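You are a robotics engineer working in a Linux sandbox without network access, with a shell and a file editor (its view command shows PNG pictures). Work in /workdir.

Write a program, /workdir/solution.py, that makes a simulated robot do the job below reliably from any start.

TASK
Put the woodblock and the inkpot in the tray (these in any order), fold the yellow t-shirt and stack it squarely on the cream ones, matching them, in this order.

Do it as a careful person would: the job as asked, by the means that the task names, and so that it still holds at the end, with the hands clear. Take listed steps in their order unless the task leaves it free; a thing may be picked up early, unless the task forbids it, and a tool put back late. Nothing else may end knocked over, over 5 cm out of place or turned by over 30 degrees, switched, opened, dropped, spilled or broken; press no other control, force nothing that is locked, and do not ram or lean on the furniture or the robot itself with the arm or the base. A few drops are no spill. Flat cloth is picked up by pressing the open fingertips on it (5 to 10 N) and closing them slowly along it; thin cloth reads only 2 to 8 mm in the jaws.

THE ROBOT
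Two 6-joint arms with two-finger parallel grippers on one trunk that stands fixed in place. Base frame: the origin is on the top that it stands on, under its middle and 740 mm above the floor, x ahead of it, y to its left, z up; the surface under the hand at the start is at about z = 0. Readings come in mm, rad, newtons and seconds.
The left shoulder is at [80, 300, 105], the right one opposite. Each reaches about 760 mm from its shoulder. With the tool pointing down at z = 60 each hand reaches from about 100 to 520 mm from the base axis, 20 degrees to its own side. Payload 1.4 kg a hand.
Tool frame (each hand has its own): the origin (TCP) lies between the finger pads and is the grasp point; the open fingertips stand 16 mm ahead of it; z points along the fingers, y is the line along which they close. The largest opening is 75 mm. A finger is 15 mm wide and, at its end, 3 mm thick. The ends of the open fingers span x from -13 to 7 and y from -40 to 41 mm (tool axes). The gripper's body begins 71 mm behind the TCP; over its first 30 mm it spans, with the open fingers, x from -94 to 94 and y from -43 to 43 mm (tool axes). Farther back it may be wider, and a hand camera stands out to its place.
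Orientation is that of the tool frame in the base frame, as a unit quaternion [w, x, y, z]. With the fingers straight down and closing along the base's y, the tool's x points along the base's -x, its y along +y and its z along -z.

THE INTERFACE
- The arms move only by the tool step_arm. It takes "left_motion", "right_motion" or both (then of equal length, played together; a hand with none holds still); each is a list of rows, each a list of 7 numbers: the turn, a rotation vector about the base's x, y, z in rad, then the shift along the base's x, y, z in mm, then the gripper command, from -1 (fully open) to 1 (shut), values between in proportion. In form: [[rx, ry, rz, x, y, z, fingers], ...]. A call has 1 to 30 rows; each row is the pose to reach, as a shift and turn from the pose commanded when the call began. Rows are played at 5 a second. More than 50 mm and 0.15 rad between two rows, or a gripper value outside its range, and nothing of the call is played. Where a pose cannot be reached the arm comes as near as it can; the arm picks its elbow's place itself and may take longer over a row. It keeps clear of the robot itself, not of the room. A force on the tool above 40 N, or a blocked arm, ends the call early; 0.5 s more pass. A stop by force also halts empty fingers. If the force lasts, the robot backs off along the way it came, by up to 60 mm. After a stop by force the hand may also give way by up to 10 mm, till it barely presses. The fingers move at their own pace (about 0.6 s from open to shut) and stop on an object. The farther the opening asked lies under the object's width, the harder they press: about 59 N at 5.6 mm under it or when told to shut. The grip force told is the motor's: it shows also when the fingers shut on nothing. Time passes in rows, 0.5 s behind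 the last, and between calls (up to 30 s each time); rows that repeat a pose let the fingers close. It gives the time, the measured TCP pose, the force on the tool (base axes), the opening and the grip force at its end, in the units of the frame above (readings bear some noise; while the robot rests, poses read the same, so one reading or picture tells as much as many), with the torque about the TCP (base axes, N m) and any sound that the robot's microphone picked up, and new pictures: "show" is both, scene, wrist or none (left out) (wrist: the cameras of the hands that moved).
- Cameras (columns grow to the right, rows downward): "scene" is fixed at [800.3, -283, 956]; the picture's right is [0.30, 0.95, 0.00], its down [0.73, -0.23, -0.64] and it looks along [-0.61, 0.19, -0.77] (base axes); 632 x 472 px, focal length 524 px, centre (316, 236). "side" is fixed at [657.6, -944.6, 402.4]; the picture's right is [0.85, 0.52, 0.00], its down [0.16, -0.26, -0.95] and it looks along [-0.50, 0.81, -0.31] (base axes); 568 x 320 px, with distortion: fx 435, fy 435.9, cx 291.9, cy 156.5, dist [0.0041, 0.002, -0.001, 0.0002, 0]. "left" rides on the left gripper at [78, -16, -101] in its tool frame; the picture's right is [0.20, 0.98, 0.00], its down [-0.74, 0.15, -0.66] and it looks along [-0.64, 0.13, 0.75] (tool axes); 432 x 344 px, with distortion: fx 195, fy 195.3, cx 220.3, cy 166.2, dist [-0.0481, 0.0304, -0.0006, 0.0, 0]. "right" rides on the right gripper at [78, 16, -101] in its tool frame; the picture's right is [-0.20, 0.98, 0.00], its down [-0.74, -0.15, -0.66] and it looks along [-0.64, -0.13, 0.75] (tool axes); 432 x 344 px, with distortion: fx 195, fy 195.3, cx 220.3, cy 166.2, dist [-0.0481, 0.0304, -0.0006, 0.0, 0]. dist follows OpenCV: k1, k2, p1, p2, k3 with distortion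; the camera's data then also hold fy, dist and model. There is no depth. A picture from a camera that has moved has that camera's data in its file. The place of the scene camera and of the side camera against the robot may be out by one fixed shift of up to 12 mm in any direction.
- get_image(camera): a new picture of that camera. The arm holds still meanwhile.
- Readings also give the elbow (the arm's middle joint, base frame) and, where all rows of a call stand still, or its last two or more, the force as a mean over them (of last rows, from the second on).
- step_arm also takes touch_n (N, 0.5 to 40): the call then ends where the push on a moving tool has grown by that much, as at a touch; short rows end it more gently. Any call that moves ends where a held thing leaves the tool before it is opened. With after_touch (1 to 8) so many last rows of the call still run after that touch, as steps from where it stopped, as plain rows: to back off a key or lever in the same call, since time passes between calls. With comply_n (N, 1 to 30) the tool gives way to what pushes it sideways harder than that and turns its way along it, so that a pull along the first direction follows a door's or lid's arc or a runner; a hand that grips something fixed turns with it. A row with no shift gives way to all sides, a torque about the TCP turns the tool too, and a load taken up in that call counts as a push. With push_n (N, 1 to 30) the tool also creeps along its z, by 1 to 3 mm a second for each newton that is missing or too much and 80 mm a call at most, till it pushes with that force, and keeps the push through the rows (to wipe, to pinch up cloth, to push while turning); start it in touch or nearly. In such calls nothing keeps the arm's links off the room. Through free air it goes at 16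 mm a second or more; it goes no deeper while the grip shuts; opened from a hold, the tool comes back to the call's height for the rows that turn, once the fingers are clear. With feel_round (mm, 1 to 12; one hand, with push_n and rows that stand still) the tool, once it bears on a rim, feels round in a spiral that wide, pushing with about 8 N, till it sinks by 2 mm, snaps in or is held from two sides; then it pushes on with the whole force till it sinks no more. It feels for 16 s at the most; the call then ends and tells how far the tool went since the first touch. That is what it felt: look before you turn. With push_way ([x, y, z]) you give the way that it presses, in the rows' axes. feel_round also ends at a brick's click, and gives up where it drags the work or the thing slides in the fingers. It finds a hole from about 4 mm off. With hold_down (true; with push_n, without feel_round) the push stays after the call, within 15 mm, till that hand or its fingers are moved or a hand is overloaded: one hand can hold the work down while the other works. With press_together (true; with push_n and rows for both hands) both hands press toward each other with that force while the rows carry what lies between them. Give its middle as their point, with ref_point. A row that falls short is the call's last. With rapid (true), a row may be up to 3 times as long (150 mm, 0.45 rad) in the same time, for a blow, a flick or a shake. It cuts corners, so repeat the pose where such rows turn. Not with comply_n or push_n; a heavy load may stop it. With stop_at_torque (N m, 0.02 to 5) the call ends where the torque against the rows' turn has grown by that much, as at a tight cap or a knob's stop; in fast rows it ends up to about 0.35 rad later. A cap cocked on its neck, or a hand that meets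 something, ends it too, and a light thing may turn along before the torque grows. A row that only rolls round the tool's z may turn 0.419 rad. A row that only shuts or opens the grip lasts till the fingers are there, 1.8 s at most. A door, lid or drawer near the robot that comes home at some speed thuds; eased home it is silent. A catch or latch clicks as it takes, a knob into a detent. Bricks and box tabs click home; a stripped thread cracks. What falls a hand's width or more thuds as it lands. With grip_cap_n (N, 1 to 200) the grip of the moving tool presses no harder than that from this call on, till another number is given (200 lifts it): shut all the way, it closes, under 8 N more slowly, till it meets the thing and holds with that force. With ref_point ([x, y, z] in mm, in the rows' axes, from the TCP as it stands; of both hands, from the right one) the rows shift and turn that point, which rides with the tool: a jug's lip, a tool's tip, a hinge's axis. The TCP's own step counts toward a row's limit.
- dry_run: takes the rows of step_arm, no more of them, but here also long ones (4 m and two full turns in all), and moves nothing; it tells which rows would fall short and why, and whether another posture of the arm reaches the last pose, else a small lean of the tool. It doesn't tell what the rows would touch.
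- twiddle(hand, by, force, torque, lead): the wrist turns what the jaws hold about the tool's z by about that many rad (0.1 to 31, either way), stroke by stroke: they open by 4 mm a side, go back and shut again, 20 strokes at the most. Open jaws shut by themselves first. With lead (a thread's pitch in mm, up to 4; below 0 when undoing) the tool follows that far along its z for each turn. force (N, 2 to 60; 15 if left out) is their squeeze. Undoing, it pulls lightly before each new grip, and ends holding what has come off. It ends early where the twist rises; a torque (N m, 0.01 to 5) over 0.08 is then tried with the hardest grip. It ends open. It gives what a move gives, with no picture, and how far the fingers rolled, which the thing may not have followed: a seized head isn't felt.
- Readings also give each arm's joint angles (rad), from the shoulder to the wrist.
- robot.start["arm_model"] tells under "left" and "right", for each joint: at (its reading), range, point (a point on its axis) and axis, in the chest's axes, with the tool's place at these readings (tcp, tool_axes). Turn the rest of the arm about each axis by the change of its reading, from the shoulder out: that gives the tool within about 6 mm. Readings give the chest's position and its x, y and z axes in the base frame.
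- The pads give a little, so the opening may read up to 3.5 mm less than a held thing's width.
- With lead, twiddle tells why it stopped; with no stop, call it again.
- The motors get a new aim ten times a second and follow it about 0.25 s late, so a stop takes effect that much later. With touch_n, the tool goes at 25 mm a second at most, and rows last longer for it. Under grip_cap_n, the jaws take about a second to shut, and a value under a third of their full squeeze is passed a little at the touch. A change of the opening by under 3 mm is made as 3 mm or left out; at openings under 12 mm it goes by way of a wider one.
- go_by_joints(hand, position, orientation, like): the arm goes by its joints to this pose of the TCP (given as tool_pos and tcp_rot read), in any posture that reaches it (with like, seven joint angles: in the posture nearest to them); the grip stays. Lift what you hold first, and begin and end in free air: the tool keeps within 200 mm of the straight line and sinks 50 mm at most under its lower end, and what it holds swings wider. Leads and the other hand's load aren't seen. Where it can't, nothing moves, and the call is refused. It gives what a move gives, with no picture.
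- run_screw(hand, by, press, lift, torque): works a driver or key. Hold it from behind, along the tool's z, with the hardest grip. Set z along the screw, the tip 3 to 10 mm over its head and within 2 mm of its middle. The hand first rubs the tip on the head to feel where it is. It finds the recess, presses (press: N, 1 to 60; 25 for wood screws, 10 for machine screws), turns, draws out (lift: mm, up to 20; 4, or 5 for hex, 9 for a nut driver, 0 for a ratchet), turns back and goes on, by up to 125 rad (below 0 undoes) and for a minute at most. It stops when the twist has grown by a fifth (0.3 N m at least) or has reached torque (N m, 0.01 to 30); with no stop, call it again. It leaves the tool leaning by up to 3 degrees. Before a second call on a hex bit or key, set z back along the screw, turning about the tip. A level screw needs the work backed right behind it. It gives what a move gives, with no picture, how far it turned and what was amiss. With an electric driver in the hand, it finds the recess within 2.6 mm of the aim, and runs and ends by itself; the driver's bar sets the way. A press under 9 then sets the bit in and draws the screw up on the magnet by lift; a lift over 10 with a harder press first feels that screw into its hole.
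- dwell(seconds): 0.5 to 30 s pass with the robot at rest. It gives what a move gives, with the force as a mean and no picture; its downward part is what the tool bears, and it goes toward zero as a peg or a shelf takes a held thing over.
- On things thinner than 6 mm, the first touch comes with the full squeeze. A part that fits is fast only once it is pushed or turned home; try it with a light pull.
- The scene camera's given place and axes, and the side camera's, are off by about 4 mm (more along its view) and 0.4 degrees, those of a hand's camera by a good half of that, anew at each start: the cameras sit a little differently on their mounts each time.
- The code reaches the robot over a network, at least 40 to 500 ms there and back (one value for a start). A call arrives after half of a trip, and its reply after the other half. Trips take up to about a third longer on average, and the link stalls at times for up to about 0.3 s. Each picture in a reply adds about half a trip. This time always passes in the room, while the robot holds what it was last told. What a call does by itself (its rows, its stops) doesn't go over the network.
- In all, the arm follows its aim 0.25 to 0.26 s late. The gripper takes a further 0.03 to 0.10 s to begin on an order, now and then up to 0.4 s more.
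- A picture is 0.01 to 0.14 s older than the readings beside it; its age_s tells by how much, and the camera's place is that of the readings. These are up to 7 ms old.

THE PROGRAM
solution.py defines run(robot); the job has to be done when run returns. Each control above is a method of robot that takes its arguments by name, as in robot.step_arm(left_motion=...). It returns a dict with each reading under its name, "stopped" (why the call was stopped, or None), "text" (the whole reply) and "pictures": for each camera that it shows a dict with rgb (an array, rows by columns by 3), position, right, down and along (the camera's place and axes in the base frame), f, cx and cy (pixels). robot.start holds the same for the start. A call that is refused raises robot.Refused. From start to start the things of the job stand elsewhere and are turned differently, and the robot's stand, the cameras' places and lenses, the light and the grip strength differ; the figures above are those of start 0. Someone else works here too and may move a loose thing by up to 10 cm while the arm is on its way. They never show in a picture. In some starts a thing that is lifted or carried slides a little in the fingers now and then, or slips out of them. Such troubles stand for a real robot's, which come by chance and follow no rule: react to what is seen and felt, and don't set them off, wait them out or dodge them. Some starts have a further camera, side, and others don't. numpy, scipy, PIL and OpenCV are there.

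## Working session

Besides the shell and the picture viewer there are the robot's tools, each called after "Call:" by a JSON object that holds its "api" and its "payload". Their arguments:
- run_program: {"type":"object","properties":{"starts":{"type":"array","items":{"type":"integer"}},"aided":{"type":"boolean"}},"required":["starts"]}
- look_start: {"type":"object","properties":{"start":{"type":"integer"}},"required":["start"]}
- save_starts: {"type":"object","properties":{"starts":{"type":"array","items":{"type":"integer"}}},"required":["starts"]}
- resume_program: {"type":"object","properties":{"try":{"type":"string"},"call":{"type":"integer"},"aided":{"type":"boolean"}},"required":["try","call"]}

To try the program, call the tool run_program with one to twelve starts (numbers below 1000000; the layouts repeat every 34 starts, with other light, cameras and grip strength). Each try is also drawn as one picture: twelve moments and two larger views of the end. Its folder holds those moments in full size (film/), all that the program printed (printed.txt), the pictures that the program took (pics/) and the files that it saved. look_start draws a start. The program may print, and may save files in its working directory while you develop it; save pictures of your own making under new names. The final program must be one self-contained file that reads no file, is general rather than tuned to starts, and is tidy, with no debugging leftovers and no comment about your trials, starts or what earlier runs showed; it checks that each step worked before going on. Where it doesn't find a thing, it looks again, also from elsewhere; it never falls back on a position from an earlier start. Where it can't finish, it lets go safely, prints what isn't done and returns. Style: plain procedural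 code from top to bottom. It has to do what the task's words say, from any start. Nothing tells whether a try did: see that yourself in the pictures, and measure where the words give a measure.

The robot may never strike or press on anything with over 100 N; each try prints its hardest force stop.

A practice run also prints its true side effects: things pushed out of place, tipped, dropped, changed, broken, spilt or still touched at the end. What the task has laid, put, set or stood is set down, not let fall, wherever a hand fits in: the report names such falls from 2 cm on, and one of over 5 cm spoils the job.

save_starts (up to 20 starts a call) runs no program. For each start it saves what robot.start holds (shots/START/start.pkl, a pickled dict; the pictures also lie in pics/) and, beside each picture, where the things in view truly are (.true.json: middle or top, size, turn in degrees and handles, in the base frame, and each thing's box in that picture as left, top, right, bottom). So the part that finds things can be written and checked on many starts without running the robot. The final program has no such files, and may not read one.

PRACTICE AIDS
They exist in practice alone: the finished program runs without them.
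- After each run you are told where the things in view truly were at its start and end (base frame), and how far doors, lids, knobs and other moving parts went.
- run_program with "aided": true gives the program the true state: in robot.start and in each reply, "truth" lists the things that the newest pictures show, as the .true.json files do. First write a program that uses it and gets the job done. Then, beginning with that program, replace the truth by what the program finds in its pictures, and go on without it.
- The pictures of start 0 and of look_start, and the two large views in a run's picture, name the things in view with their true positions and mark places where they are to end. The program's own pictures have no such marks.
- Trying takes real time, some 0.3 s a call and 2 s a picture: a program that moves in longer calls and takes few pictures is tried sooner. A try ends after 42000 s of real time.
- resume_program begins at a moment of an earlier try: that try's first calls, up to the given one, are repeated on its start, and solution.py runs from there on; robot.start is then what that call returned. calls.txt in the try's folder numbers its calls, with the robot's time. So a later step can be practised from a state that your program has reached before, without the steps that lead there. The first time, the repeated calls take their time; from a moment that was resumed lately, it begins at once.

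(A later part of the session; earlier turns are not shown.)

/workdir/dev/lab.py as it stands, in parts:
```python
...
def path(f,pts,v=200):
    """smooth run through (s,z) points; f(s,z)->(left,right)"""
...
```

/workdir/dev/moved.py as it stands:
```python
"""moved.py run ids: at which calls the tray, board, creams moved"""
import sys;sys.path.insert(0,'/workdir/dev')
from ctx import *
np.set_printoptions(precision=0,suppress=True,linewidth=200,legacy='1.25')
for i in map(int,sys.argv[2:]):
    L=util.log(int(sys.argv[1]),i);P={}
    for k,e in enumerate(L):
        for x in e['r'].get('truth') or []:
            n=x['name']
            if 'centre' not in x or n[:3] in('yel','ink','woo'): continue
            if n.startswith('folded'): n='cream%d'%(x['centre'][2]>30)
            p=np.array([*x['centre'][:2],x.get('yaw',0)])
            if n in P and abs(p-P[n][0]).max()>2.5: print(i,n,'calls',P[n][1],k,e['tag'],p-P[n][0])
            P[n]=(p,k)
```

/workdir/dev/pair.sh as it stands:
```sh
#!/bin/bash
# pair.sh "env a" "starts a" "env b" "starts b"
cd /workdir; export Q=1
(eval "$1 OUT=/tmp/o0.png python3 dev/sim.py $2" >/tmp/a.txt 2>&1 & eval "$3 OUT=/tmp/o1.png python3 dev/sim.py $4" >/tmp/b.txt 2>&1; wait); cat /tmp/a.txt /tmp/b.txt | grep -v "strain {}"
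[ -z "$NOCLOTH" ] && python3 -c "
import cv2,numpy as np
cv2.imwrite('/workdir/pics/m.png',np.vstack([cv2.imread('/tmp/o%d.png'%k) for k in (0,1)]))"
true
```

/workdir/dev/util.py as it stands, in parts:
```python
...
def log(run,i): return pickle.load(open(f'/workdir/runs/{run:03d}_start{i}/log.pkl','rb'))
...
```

View /workdir/pics/m1.png

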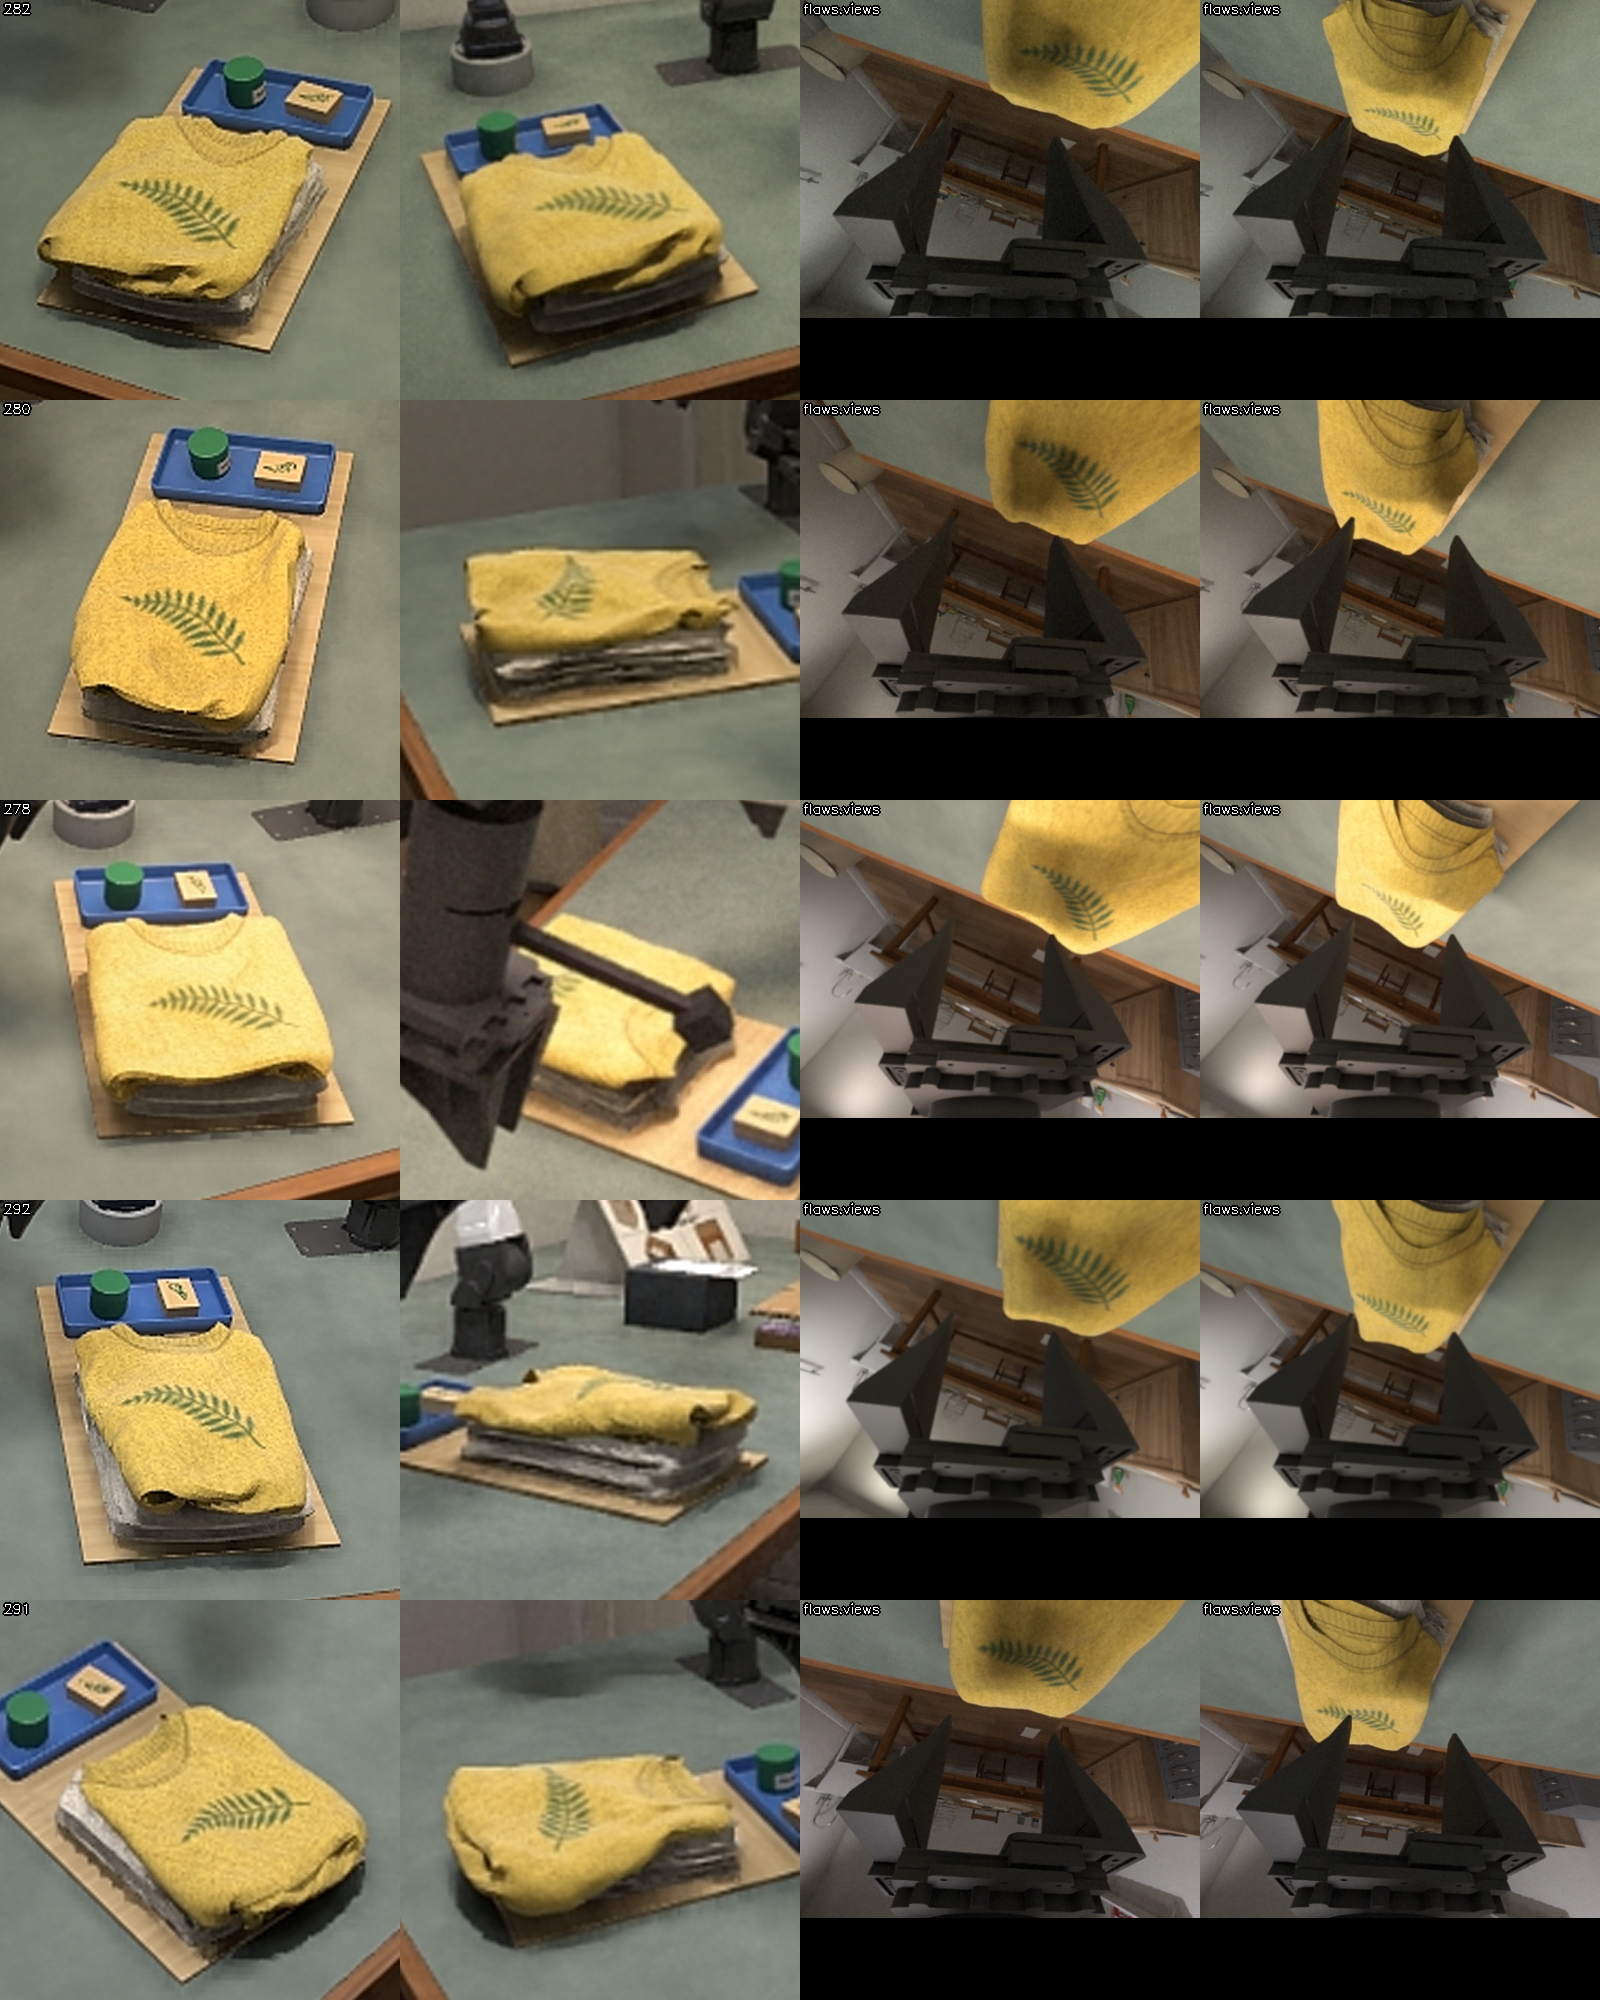

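View /workdir/pics/m2.png

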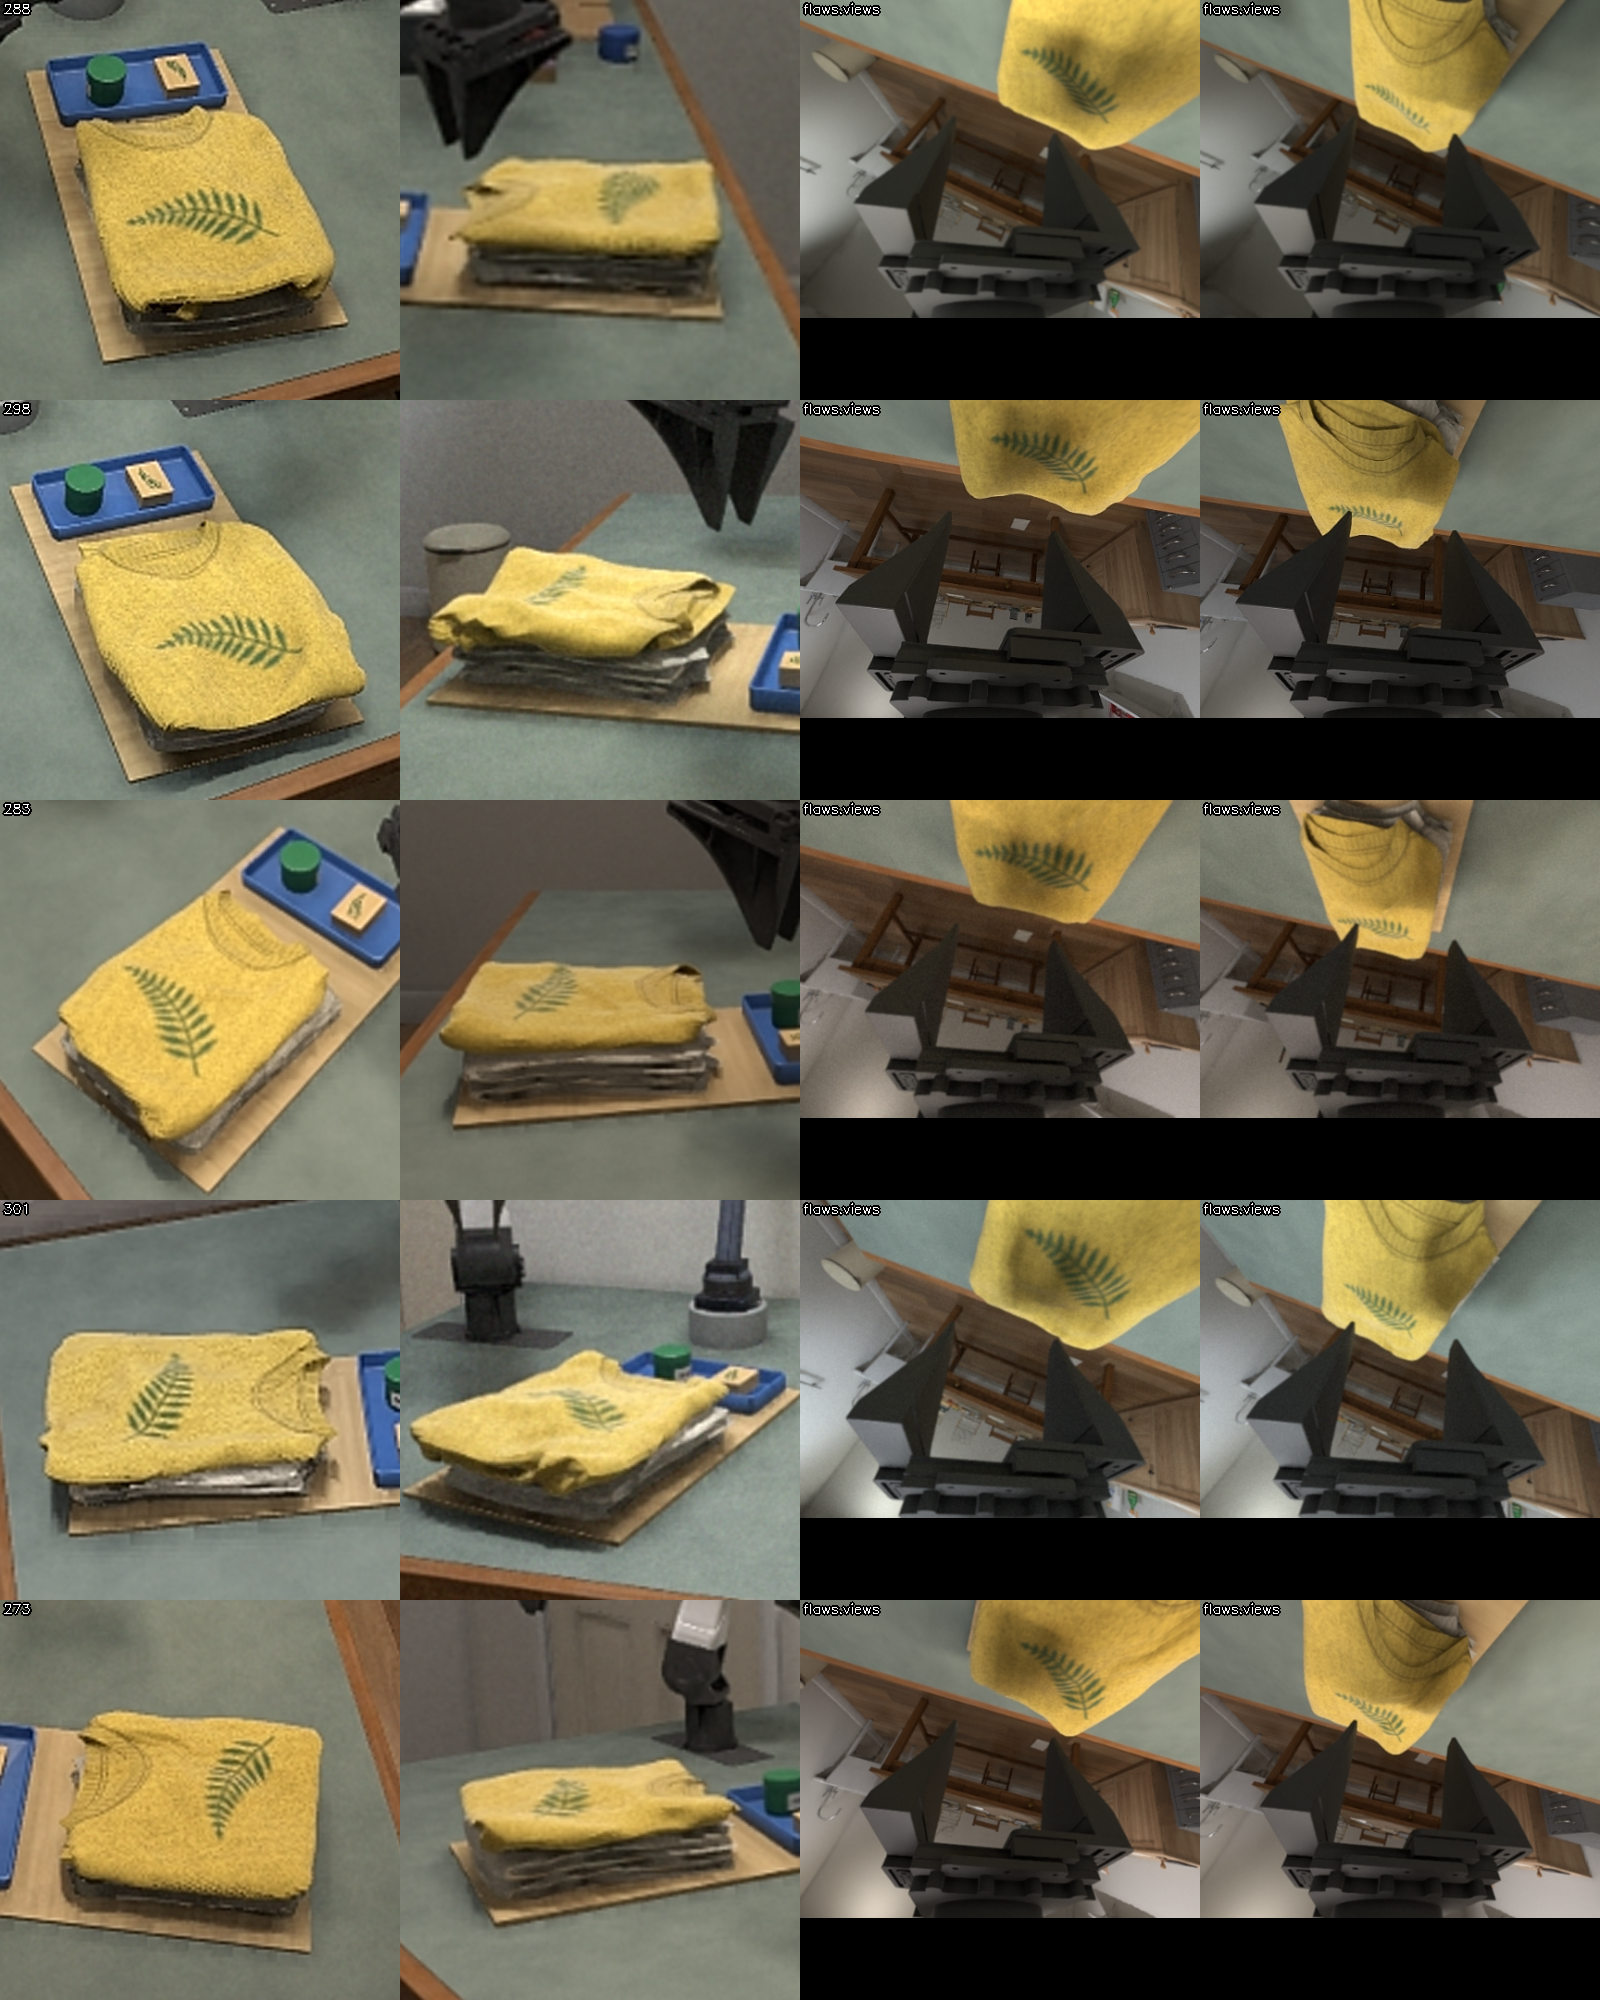

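```bash
cd /workdir; cat dev/chk.sh dev/sim.py | head -150; cat > /tmp/a.py <<'E'
import sys,glob;sys.path.insert(0,'/workdir/dev')
from ctx import *
for run in(12,14,15,20):
    print(run,sorted(round(float(n[1]),1) for d in glob.glob('/workdir/runs/%03d_start*'%run) for e in util.log(run,int(d.split('start')[1])) for n in e.get('notes',[]) if n[0]=='collar1'))
    print(run,[[int(x) if x==x else None for x in n[1][2:]] for d in glob.glob('/workdir/runs/%03d_start*'%run) for e in util.log(run,int(d.split('start')[1])) for n in e.get('notes',[]) if n[0]=='lengths'])
E
python3 /tmp/a.py; python3 dev/moved.py 20 273 274 278 280 281 282 283 288 291 292 298 301
```

```text
#!/bin/bash
# chk.sh "starts a" "starts b": planner check without cloth
S='SET="find_collar=lambda s,g,d,h,b:(1,g);inside_edge=lambda s,p,i,n,d:p;flaws=lambda p:[];end_of=lambda s,h,r,n=None:np.array(TRUTH[\"yellow t-shirt\"][\"own_corners\"][2][:2])+[-5,12.]"'
NOCLOTH=1 dev/pair.sh "$S" "$1" "$S" "$2"
"""stand-in robot: kinematics, lag, the local cloth and flat-shaded pictures"""
import sys,os,pickle,json,time,numpy as np,cv2
sys.path.insert(0,'/workdir/dev')
import util,kin,lab,cloth
from lab import HANDS as LH,A3,tick,boxtris,X,V,at
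from kin import Rot,Rz
HS=('left','right')
np.set_printoptions(precision=1,suppress=True,linewidth=200,legacy='1.25');COLS=int(os.environ.get('COLS',8))
CLOTH=not os.environ.get('NOCLOTH')
class Sim:
    class Refused(Exception): pass
    def __init__(s,i,g):
        s.g=g;s.s0=util.start(i);s.T=util.things(i);s.t=0;s.n=0;s.i=i;s.ims=[];s.dragged=False;s.held={};s.worst={}
        s.c={h:(np.array(s.s0[h+'_tool_pos']),Rot.from_quat(np.roll(s.s0[h+'_tcp_rot'],-1)).as_matrix(),75.) for h in HS}
        b=s.T['stock board'];p=s.T['cream1'];s.front=480 if b['centre'][0]<310 else 530 if b['centre'][0]<355 else 580
        cloth.material(*[(15,.5,.6),(13,.8,.4),(17,.4,.8)][int(os.environ.get('MAT',0))])
        lab.world(s.front,(*p['centre'][:2],p['yaw']-90));s.err=np.random.RandomState(i).randn(3)*[6,6,2]
        cloth.flat(np.array(s.T['yellow t-shirt']['centre'][:2])-[100,0],0);c=X[:,:2].mean(0);X[:,:2]=c+(X[:,:2]-c)*.5
        for h in LH.values(): h['at']=[]
        s.start=s.rep(['scene','left','right'])
    def balls(s,h): p,R,_=s.c[h];return s.g['arm_shape'](h,p+16*R[:,2],R)[1]
    def picture(s,name):
        c={k:v for k,v in s.s0['pictures'][name].items() if k!='rgb'};H,W=s.s0['pictures'][name]['rgb'].shape[:2]
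        if name in HS:
            p,R,_=s.c[name];p0=np.array(s.s0[name+'_tool_pos']);R0=Rot.from_quat(np.roll(s.s0[name+'_tcp_rot'],-1)).as_matrix();M=R@R0.T
            c.update(position=p+M@(c['position']-p0),**{k:M@c[k] for k in('right','down','along')})
        c['dist']=None;t=dict(c);t['position']=c['position']+(s.err if name=='scene' else 0)
        def project(A): d=A-t['position'];z=d@t['along'];return np.c_[util.proj(t,A),np.where(z>5,1/np.maximum(z,1),-1)]
        B=[]
        for n,col in(('stock board',(205,170,120)),('cream1',(235,230,215)),('cream0',(235,230,215)),('tray',(70,100,160)),('inkpot',(50,110,75)),('woodblock',(205,165,115))):
            x=s.T[n];B+=[boxtris(np.array(x['centre']),np.array([20.3,5.5,20]),a,col) for a in range(0,180,30)] if n=='inkpot' else [boxtris(np.array(x['centre']),np.array(x['size'])/2,x['yaw'],col)]
        im,m,z=cloth.draw(project,t['position'],W,H,(np.vstack([b[0] for b in B]),np.vstack([b[1] for b in B])))
        v,u=np.mgrid[:H,:W];ray=((u-t['cx'])/t['f'])[...,None]*t['right']+((v-t['cy'])/t.get('fy',t['f']))[...,None]*t['down']+t['along']
        P=t['position']+ray*(t['position'][2]/np.maximum(-ray[...,2],1e-3))[...,None];im[~m]=np.where((P[...,0]<s.front)[...,None],(132,142,126),(110,75,50))[~m]
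        for h in HS:
            if h==name: continue
            for b,r in zip(s.balls(h),s.g['RADII']):
                q=project(b[None])[0]
                if q[2]>0: im[((u-q[0])**2+(v-q[1])**2<(r*t['f']*q[2])**2)&(z<q[2])]=(55,55,58)
        c['rgb']=np.clip(im,0,255).astype(np.uint8);return c
    def rep(s,cams=(),text=''):
        r=dict(time_s=s.t,stopped=None,text=text,pictures={c:s.picture(c) for c in cams})
        for h,(p,R,w) in s.c.items():
            r[h+'_tool_pos']=list(p);r[h+'_tcp_rot']=list(np.roll(Rot.from_matrix(R).as_quat(),1));r[h+'_force']=[0,0,0];r[h+'_mean force']=[0,0,0]
            r[h+'_grip_width']=max(w,min(s.T[s.held[h][0]]['size'][:2])-2 if h in s.held else (4.2 if 'side' in str(s.g.get('TAG')) else 2.6) if LH[h[0]]['at'] or not(CLOTH and s.dragged) else 0)
        y=s.T['yellow t-shirt']
        if s.dragged:
            rect=cv2.boxPoints(cv2.minAreaRect(X[:,:2].astype(np.float32)))
            y=dict(name=y['name'],centre=X[:,:3].mean(0).tolist(),own_corners=[at(*a).round().tolist() for a in((440,-166),(440,166),(165,205),(165,-205))],neck=((at(0,60)+at(0,-60)+at(12,0))/3).tolist(),top_z=float(X[:,2].max()),corners=[[*map(float,q),0] for q in rect])
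        r['truth']=[x for n,x in s.T.items() if n!='yellow t-shirt']+[y]
        if 'scene' in cams or 'side' in cams: tg=s.g.get('TAG',[s.n])[0];hang=any(H['at'] for H in LH.values());lab.shot('',('x' if 'sides' in tg else 'y') if hang else 't',520);s.ims.append((tg,lab.IMS[-1] if 'scene' in cams and s.dragged else None))
        return r
    def get_image(s,camera): s.t+=.3;return s.rep([camera])
    def dry_run(s,**k): return s.rep()
    def grab(s,h,p,R,w):
        z0=p[2]+16*R[2,2];c0=p+16*R[:,2];H=LH[h[0]];J=[];ex=R[:,0]*[1,1,0];ex/=np.linalg.norm(ex);ey=R[:,1];up=A3(0,0,1)
        for x in(-6,5):
            for k in(-1,0,1):
                c=c0+x*ex+k*w/2*ey;hs=cloth.hits(c);n=len(hs)
                for j,(z,t,wt) in enumerate(hs):
                    cur=A3(c[0],c[1],z);m=n-1-j;q1=c0+x*ex+(k*(1.6+2.2*m)*ey+(1.5+2*m)*up if k else (w/2-1+2.2*m)*up);qp=c+(1.2+2.1*m)*up
                    a=[t,wt,R.T@(cur-p),cur];H['at'].append(a);J.append((a,a[2].copy(),R.T@(q1-p),R.T@(qp-p),k))
        return J
    def step_arm(s,left_motion=None,right_motion=None,rapid=False,push_n=None,show='none',**kw):
        s.n+=1;M={h:m for h,m in zip(HS,(left_motion,right_motion)) if m};n=len(left_motion or right_motion);text='';tag=s.g.get('TAG',[s.n])[0]
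        assert all(len(m)==n for m in M.values()) and 1<=n<=30 and not(rapid and push_n)
        seq={}
        for h,m in M.items():
            p0,R0,w0=s.c[h];seq[h]=[s.c[h]];k=3 if rapid else 1
            for row in m:
                p=p0+row[3:6];R=Rot.from_rotvec(row[:3]).as_matrix()@R0;lp,lR,_=seq[h][-1]
                assert np.linalg.norm(p-lp)<=50*k and Rot.from_matrix(R@lR.T).magnitude()<=.15*k and abs(row[6])<=1,(h,tag,np.linalg.norm(p-lp),Rot.from_matrix(R@lR.T).magnitude(),row[6])
                q,mg=kin.ik(h,p,R)
                if mg<0: s.worst[tag,h,'unreach']=min(s.worst.get((tag,h,'unreach'),0),round(mg,2))
                dq=np.abs(q-kin.ik(h,lp,lR)[0]).max()
                if dq>.62: s.worst[tag,h,'jump']=max(s.worst.get((tag,h,'jump'),0),round(dq,2))
                seq[h].append((p,R,37.5*(1-row[6])))
        for k in range(1,n+1):
            for h in M: s.c[h]=seq[h][k]
            d=s.g['gap'](s.balls('left'),s.g['RADII'],s.balls('right'),s.g['RADII'])
            if d<15: s.worst[tag,'gap']=min(s.worst.get((tag,'gap'),99),round(d))
        live=CLOTH and s.dragged
        for h in M:
            p,R,w=s.c[h];tip=p+16*R[:,2]
            if h in s.held:
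                nm,off,dy=s.held[h];s.T[nm]['centre']=(tip+R@off).tolist();s.T[nm]['yaw']=dy+np.degrees(np.arctan2(R[1,1],R[0,1]))
                if w>20: del s.held[h];s.T[nm]['centre'][2]=10+s.T[nm]['size'][2]/2
            elif w<1 and not push_n and seq[h][0][2]>20:
                for nm in('inkpot','woodblock'):
                    if np.linalg.norm(tip-s.T[nm]['centre'])<30: s.held[h]=(nm,R.T@(s.T[nm]['centre']-tip),s.T[nm]['yaw']-np.degrees(np.arctan2(R[1,1],R[0,1])))
        if push_n and np.linalg.norm(s.c[h][0]-seq[h][0][0])>12:
            d=s.c[h][0]-seq[h][0][0];d[2]=0;d*=1-17/np.linalg.norm(d)
            for nm in('stock board','cream1','cream0','tray','inkpot','woodblock'): s.T[nm]['centre']=(s.T[nm]['centre']+d).tolist()
            p=s.T['cream1'];lab.world(s.front,(*p['centre'][:2],p['yaw']-90))
            if s.dragged: X[:,:3]+=d
        elif push_n:
            J=[]
            for h in M:
                p,R,w=s.c[h];p=p.copy();p[2]=-16*R[2,2]+(48 if s.g['in_frame'](np.array([*s.T['cream1']['centre'][:2],0]),p).__abs__().max()<112 and abs(p[1]-s.T['cream1']['centre'][1])<105 else 0);s.c[h]=(p,R,w);LH[h[0]].update(p=p,R=R)
                if live and w<1: J+=s.grab(h,p,R,seq[h][0][2])
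            for u in np.arange(1,7)/6*live:
                for a,q0,q1,qp,k in J: a[2][:]=q0+(qp-q0)*u
                if live: tick()
            for u in np.arange(1,25)/24*live:
                for a,q0,q1,qp,k in J: a[2][:]=qp+(q1-qp)*(u if k else np.sqrt(1-(1-u)**2))
                if live: tick()
        elif live and any(LH[h[0]]['at'] for h in HS):
            ts=np.clip((np.arange(1,6*n+16)[:,None]-np.arange(3,11))/6,0,n)
            for T in ts:
                for h in M:
                    p=np.mean([seq[h][min(int(t),n-1)][0]*(1-(t-min(int(t),n-1)))+seq[h][min(int(t),n-1)+1][0]*(t-min(int(t),n-1)) for t in T],0);t=T.mean();k=min(int(t),n-1)
                    R=Rot.from_rotvec(Rot.from_matrix(seq[h][k+1][1]@seq[h][k][1].T).as_rotvec()*(t-k)).as_matrix()@seq[h][k][1];LH[h[0]].update(p=p,R=R)
                    if seq[h][k][2]>15: LH[h[0]]['at']=[]
                tick()
        if not s.dragged and 'right' in M and seq['right'][0][2]<1 and s.c['right'][2]>15:
            s.dragged=True;tip=s.c['right'][0];f='/tmp/dragged.npy'
            if not os.path.exists(f):
                lab.world(2000,(-900,0,0));cloth.flat((0,0),0);lab.wait(.5);lab.pinch((400,120,0),(400,-120,0));lab.go((340,100,170),(340,-100,170));lab.go((200,90,130),(200,-90,130));lab.go((130,70,50),(130,-100,50));lab.go((190,60,50),(190,-100,50));lab.let();lab.wait(1);lab.save(f);p=s.T['cream1'];lab.world(s.front,(*p['centre'][:2],p['yaw']-90))
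            lab.load(f);X[:,:2]-=(at(0,56)+at(0,-56))[:2]/2;X[:,:3]=X[:,:3]@Rz(np.radians(-14)).T+[tip[0]-150,tip[1]-170,0]
        if 0:
            cloth.flat((0,0),0);X[:,0]=np.minimum(X[:,0],500-X[:,0]);X[:,:2]+=s.c['right'][0][:2]+[-50,135]
        elif not CLOTH and s.dragged and len(M)==2 and seq['right'][0][2]<1 and s.c['right'][2]>15:
            a,b=[s.c[h][0] for h in HS];ang=np.arctan2(*(a-b)[1::-1])-np.pi/2;cloth.flat((0,0),0);X[:,0]=np.minimum(X[:,0],460-X[:,0])-48;X[:,1]=np.clip(X[:,1],-190,190);X[:,:3]=X[:,:3]@Rz(ang).T+(a+b)/2*[1,1,0]+[0,0,50*(a[2]>50)]
        s.t+=n*.2+.8
        return s.rep({'both':['scene',*M],'scene':['scene'],'wrist':list(M),'none':[]}[show],text)
if __name__=='__main__':
    from mont import mont
    src=open('/workdir/solution.py').read();os.makedirs('/tmp/fk%d'%os.getpid(),exist_ok=True);os.chdir('/tmp/fk%d'%os.getpid());ims=[];labs=[]
    for i in map(int,sys.argv[1:]):
        g={};exec(compile(src,'solution.py','exec'),g);exec(os.environ.get('SET',''),g);f=Sim(i,g);t=time.time()
        if os.environ.get('Q'): g['print']=lambda *a,**k:print(*a) if str(a[0])[:4] in('TROU','Stop') else None
        g['run'](f);p=f.T['cream1']
        print('start',i,'time',round(f.t,1),'calls',f.n,'cpu',round(time.time()-t,1),f.worst,lab.fmt(lab.judge(p['centre'],p['yaw']-90)) if CLOTH and np.median(X[:,2])>45 and np.ptp(X[:,0])<400 and np.linalg.norm(X[:,:2].mean(0)-p['centre'][:2])<80 else '')
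        if os.environ.get('L'): [print(e['tag'],np.array(e['r'].get('left_tool_pos',0)).round(),np.array(e['r'].get('right_tool_pos',0)).round(),e['strain'] and (e["strain"] if os.environ.get("FULL") else {h:max(v) for h,v in e["strain"].items()}),e.get('notes')) for e in g['LOG'] if any(t in e['tag'] for t in os.environ['L'].split())]
        if os.environ.get('N'): print(*[n for e in g['LOG'] for n in e.get('notes',[]) if n[0] in os.environ['N'].split()])
        print('   strain',{(e['tag'],h[0]):max(v) for e in g.get('LOG',[]) for h,v in (e['strain'] or {}).items() if max(v)>2.5})
        for tg,im in f.ims:
            if any(t in tg for t in os.environ.get('TAGS','.').split()) and im is not None: ims.append(im);labs.append('%d %s'%(i,tg[:22]))
        if CLOTH: lab.shot('end','t',330);ims.append(lab.IMS[-1]);labs.append('end');k=-len(ims)%COLS;ims+=[0*ims[-1]]*k;labs+=['']*k
    if CLOTH: mont(ims,os.environ.get('OUT','/workdir/pics/m.png'),COLS,int(os.environ.get('W',240)),labs)
    os.system('rm -rf /tmp/fk%d'%os.getpid())
12 [0.8, 0.9, 1.0, 1.0, 1.0, 1.2, 1.3, 1.3, 1.4, 1.4, 1.6, 2.2]
12 [[192], [188], [209], [201], [195], [194], [220], [197], [254], [204], [206], [208]]
14 [1.4, 1.5, 1.5, 1.7, 1.7, 1.8, 1.9, 2.0, 2.0, 2.4, 2.4, 3.9]
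14 [[219, 216, 206], [235, 229, 226], [218, 214, 208], [235, 228, 224], [218, 216, 214], [223, 221, 218], [230, 229, 228], [261, 260, 273], [244, 239, 243], [231, 229, 227], [225, 224, 222], [213, 205, 198]]
15 [0.9, 0.9, 1.0, 1.2, 1.5, 1.5, 1.6, 1.8, 2.5, 2.6]
15 [[238, 235, 225], [261, 263, 263], [218, 220, 221], [232, 231, 229], [216, 221, 223], [225, 227, 228], [239, 243, 247], [222, 223, 225], [221, 223, 224], [228, 229, 230]]
20 [0.8, 0.9, 1.1, 1.3, 1.4, 1.4, 1.5, 1.8, 1.8, 2.2, 2.3, 2.6]
20 [[240, 239, 238], [227, 228, 228], [232, 233, 232], [216, 217, 216], [231, 226, 219], [217, 224, 230], [236, 240, None], [224, 225, 220], [216, 217, 219], [226, 226, 225], [247, 258, 257], [220, 218, 213]]
273 stock board calls 19 20 bring_near.push_board [-17. -71.   4.]
273 tray calls 19 20 bring_near.push_board [-19. -78.   4.]
273 cream0 calls 19 20 bring_near.push_board [-16. -65.   3.]
273 cream1 calls 19 20 bring_near.push_board [-16. -67.   3.]
273 stock board calls 24 25 bring_near.push_board [-26. -84.   2.]
273 cream0 calls 24 25 bring_near.push_board [-26. -80.   2.]
273 cream1 calls 24 25 bring_near.push_board [-26. -81.   2.]
273 tray calls 24 25 bring_near.push_board [-27. -87.   2.]
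273 stock board calls 51 52 bring_near.push_board [-12. -60.   1.]
273 cream0 calls 51 52 bring_near.push_board [-12. -56.   2.]
273 cream1 calls 51 52 bring_near.push_board [-11. -58.   3.]
273 tray calls 51 52 bring_near.push_board [-13. -63.   1.]
273 stock board calls 82 83 slide_board.push_board [35. 91. -8.]
273 tray calls 82 83 slide_board.push_board [ 38. 104.  -8.]
273 cream0 calls 82 83 slide_board.push_board [33. 75. -9.]
273 cream1 calls 82 83 slide_board.push_board [32. 81. -9.]
273 stock board calls 87 88 slide_board.push_board [ 7. 50.  4.]
273 cream0 calls 87 88 slide_board.push_board [ 8. 57.  4.]
273 cream1 calls 87 88 slide_board.push_board [ 9. 55.  4.]
273 tray calls 87 88 slide_board.push_board [ 5. 39.  4.]
273 stock board calls 88 89 slide_board.push_board [1. 4. 0.]
273 cream1 calls 88 89 slide_board.push_board [1. 3. 0.]
273 cream0 calls 88 89 slide_board.push_board [1. 4. 0.]
273 stock board calls 92 93 slide_board.push_board [20. 91.  0.]
273 cream0 calls 92 93 slide_board.push_board [19. 91.  0.]
273 cream1 calls 92 93 slide_board.push_board [19. 91.  0.]
273 tray calls 92 93 slide_board.push_board [19. 90.  0.]
280 stock board calls 19 20 bring_near.push_board [ -27. -107.  -10.]
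280 cream1 calls 19 20 bring_near.push_board [ -27. -116.   -9.]
280 cream0 calls 19 20 bring_near.push_board [ -27. -108.   -9.]
280 tray calls 19 20 bring_near.push_board [-25. -83. -10.]
280 stock board calls 45 46 bring_near.push_board [-11. -84.   2.]
280 tray calls 45 46 bring_near.push_board [-12. -88.   2.]
280 cream0 calls 45 46 bring_near.push_board [-12. -83.   2.]
280 cream1 calls 45 46 bring_near.push_board [-12. -81.   2.]
280 stock board calls 50 51 bring_near.push_board [-19. -95.   2.]
280 cream0 calls 50 51 bring_near.push_board [-19. -95.   1.]
280 cream1 calls 50 51 bring_near.push_board [-19. -94.   2.]
280 tray calls 50 51 bring_near.push_board [-19. -98.   2.]
280 stock board calls 81 82 slide_board.push_board [ 39.  68. -12.]
280 tray calls 81 82 slide_board.push_board [ 44.  93. -12.]
280 cream0 calls 81 82 slide_board.push_board [ 37.  53. -11.]
280 cream1 calls 81 82 slide_board.push_board [ 36.  55. -11.]
280 stock board calls 86 87 slide_board.push_board [17. 88.  1.]
280 cream0 calls 86 87 slide_board.push_board [17. 89.  0.]
280 cream1 calls 86 87 slide_board.push_board [18. 89.  1.]
280 tray calls 86 87 slide_board.push_board [15. 80.  1.]
280 stock board calls 91 92 slide_board.push_board [ 8. 55.  1.]
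280 cream0 calls 91 92 slide_board.push_board [ 7. 57.  2.]
280 cream1 calls 91 92 slide_board.push_board [ 8. 56.  1.]
280 tray calls 91 92 slide_board.push_board [ 7. 51.  1.]
280 stock board calls 96 97 slide_board.push_board [ 7. 69.  2.]
280 cream0 calls 96 97 slide_board.push_board [ 7. 71.  1.]
280 cream1 calls 96 97 slide_board.push_board [ 8. 71.  1.]
280 tray calls 96 97 slide_board.push_board [ 6. 65.  2.]
282 stock board calls 19 20 bring_near.push_board [ -3. -61.  -4.]
282 cream1 calls 19 20 bring_near.push_board [ -3. -64.  -3.]
282 cream0 calls 19 20 bring_near.push_board [ -3. -61.  -3.]
282 tray calls 19 20 bring_near.push_board [ -4. -53.  -4.]
282 stock board calls 24 25 bring_near.push_board [  0. -87.   0.]
282 cream0 calls 24 25 bring_near.push_board [ -1. -86.  -1.]
282 cream1 calls 24 25 bring_near.push_board [  0. -86.   0.]
282 tray calls 24 25 bring_near.push_board [ -1. -84.   0.]
282 stock board calls 50 51 bring_near.push_board [ -8. -88.  -2.]
282 cream1 calls 50 51 bring_near.push_board [ -8. -90.  -2.]
282 cream0 calls 50 51 bring_near.push_board [ -8. -88.  -1.]
282 tray calls 50 51 bring_near.push_board [ -9. -83.  -2.]
282 stock board calls 55 56 bring_near.push_board [ -7. -95.   4.]
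282 cream0 calls 55 56 bring_near.push_board [ -7. -95.   4.]
282 cream1 calls 55 56 bring_near.push_board [ -8. -92.   5.]
282 tray calls 55 56 bring_near.push_board [  -6. -102.    4.]
282 stock board calls 86 87 slide_board.push_board [ 32.  75. -17.]
282 tray calls 86 87 slide_board.push_board [ 34. 108. -17.]
282 cream0 calls 86 87 slide_board.push_board [ 35.  69. -16.]
282 cream1 calls 86 87 slide_board.push_board [ 32.  57. -17.]
282 stock board calls 91 92 slide_board.push_board [ 3. 65.  0.]
282 cream0 calls 91 92 slide_board.push_board [ 2. 64. -1.]
282 cream1 calls 91 92 slide_board.push_board [ 3. 64. -1.]
282 tray calls 91 92 slide_board.push_board [ 3. 60.  0.]
282 stock board calls 92 93 slide_board.push_board [2. 8. 0.]
282 cream1 calls 92 93 slide_board.push_board [1. 7. 1.]
282 cream0 calls 92 93 slide_board.push_board [2. 7. 0.]
282 tray calls 92 93 slide_board.push_board [0. 4. 0.]
282 stock board calls 96 97 slide_board.push_board [ 1. 66. -1.]
282 cream0 calls 96 97 slide_board.push_board [ 1. 65.  0.]
282 cream1 calls 96 97 slide_board.push_board [ 2. 65. -1.]
282 tray calls 96 97 slide_board.push_board [ 2. 64.  0.]
282 stock board calls 97 98 slide_board.push_board [2. 6. 1.]
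282 cream1 calls 97 98 slide_board.push_board [1. 5. 0.]
282 cream0 calls 97 98 slide_board.push_board [1. 5. 0.]
282 tray calls 97 98 slide_board.push_board [0. 3. 0.]
282 stock board calls 101 102 slide_board.push_board [ 2. 38.  0.]
282 cream0 calls 101 102 slide_board.push_board [ 3. 39.  0.]
282 cream1 calls 101 102 slide_board.push_board [ 2. 39.  0.]
282 tray calls 101 102 slide_board.push_board [ 3. 38.  0.]
282 stock board calls 106 107 slide_board.push_board [ 8. 82. -3.]
282 cream0 calls 106 107 slide_board.push_board [ 7. 77. -2.]
282 cream1 calls 106 107 slide_board.push_board [ 7. 79. -2.]
282 tray calls 106 107 slide_board.push_board [ 8. 86. -2.]
283 stock board calls 26 27 bring_near.push_board [ -2. -99.  -3.]
283 cream1 calls 26 27 bring_near.push_board [  -1. -102.   -3.]
283 cream0 calls 26 27 bring_near.push_board [  -2. -103.   -3.]
283 tray calls 26 27 bring_near.push_board [ -4. -91.  -3.]
283 stock board calls 76 77 slide_board.push_board [ 36.  72. -18.]
283 tray calls 76 77 slide_board.push_board [ 35. 111. -18.]
283 cream0 calls 76 77 slide_board.push_board [ 38.  67. -18.]
283 cream1 calls 76 77 slide_board.push_board [ 37.  53. -18.]
283 stock board calls 77 78 slide_board.push_board [ 1.  5. -1.]
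283 tray calls 77 78 slide_board.push_board [ 1.  3. -1.]
283 cream0 calls 77 78 slide_board.push_board [1. 4. 0.]
283 cream1 calls 77 78 slide_board.push_board [ 0.  3. -1.]
291 stock board calls 23 24 bring_near.push_board [-17. -85.  -3.]
291 cream0 calls 23 24 bring_near.push_board [-17. -85.  -2.]
291 cream1 calls 23 24 bring_near.push_board [-17. -87.  -2.]
291 tray calls 23 24 bring_near.push_board [-17. -78.  -3.]
291 stock board calls 28 29 bring_near.push_board [-11. -79.   2.]
291 cream0 calls 28 29 bring_near.push_board [-10. -78.   2.]
291 cream1 calls 28 29 bring_near.push_board [-10. -76.   2.]
291 tray calls 28 29 bring_near.push_board [-11. -82.   2.]
291 stock board calls 84 85 slide_board.push_board [ 45.  59. -17.]
291 tray calls 84 85 slide_board.push_board [ 55.  95. -17.]
291 cream0 calls 84 85 slide_board.push_board [ 43.  35. -17.]
291 cream1 calls 84 85 slide_board.push_board [ 41.  41. -17.]
291 stock board calls 89 90 slide_board.push_board [12. 84.  3.]
291 cream0 calls 89 90 slide_board.push_board [13. 89.  3.]
291 cream1 calls 89 90 slide_board.push_board [13. 87.  2.]
291 tray calls 89 90 slide_board.push_board [10. 79.  3.]
301 stock board calls 23 24 bring_near.push_board [-23. -67. -11.]
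301 cream1 calls 23 24 bring_near.push_board [-22. -80. -12.]
301 cream0 calls 23 24 bring_near.push_board [-19. -69. -12.]
301 tray calls 23 24 bring_near.push_board [-21. -41. -11.]
301 stock board calls 24 25 bring_near.push_board [ 0. -3. -1.]
301 cream0 calls 24 25 bring_near.push_board [-1. -3.  0.]
301 stock board calls 28 29 bring_near.push_board [ -9. -90.   1.]
301 tray calls 28 29 bring_near.push_board [ -9. -90.   1.]
301 cream0 calls 28 29 bring_near.push_board [ -8. -88.   0.]
301 cream1 calls 28 29 bring_near.push_board [ -8. -88.   1.]
301 stock board calls 33 34 bring_near.push_board [ -3. -42.   1.]
301 tray calls 33 34 bring_near.push_board [ -3. -42.   0.]
301 cream0 calls 33 34 bring_near.push_board [ -3. -42.   1.]
301 cream1 calls 33 34 bring_near.push_board [ -3. -41.   0.]
301 stock board calls 38 39 bring_near.push_board [ -6. -64.   1.]
301 tray calls 38 39 bring_near.push_board [ -7. -67.   2.]
301 cream0 calls 38 39 bring_near.push_board [ -6. -63.   2.]
301 cream1 calls 38 39 bring_near.push_board [ -6. -63.   2.]
301 stock board calls 64 65 bring_near.push_board [ -24. -103.   -3.]
301 cream0 calls 64 65 bring_near.push_board [ -24. -104.   -3.]
301 cream1 calls 64 65 bring_near.push_board [ -24. -106.   -3.]
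301 tray calls 64 65 bring_near.push_board [-22. -95.  -3.]
301 cream1 calls 70 71 take_side.pinch [3. 0. 0.]
301 cream1 calls 74 75 fold_sides.carry [4. 8. 1.]
301 stock board calls 95 96 slide_board.push_board [11. 79.  1.]
301 cream0 calls 95 96 slide_board.push_board [12. 80.  1.]
301 cream1 calls 95 96 slide_board.push_board [11. 80.  1.]
301 tray calls 95 96 slide_board.push_board [11. 74.  1.]
301 stock board calls 100 101 slide_board.push_board [17. 82.  1.]
301 cream0 calls 100 101 slide_board.push_board [16. 82.  1.]
301 cream1 calls 100 101 slide_board.push_board [17. 83.  1.]
301 tray calls 100 101 slide_board.push_board [15. 75.  1.]
301 stock board calls 101 102 slide_board.push_board [0. 3. 0.]
301 cream0 calls 101 102 slide_board.push_board [1. 3. 0.]
301 stock board calls 105 106 slide_board.push_board [14. 98.  1.]
301 cream0 calls 105 106 slide_board.push_board [13. 98.  1.]
301 cream1 calls 105 106 slide_board.push_board [ 14. 100.   1.]
301 tray calls 105 106 slide_board.push_board [13. 95.  1.]
301 stock board calls 110 111 slide_board.push_board [ 6. 48.  4.]
301 cream0 calls 110 111 slide_board.push_board [ 6. 48.  3.]
301 cream1 calls 110 111 slide_board.push_board [ 6. 52.  3.]
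301 tray calls 110 111 slide_board.push_board [ 5. 40.  4.]
301 stock board calls 115 116 slide_board.push_board [16. 65. -2.]
301 cream0 calls 115 116 slide_board.push_board [15. 64. -2.]
301 tray calls 115 116 slide_board.push_board [16. 68. -2.]
301 cream1 calls 115 116 slide_board.push_board [15. 62. -2.]
```

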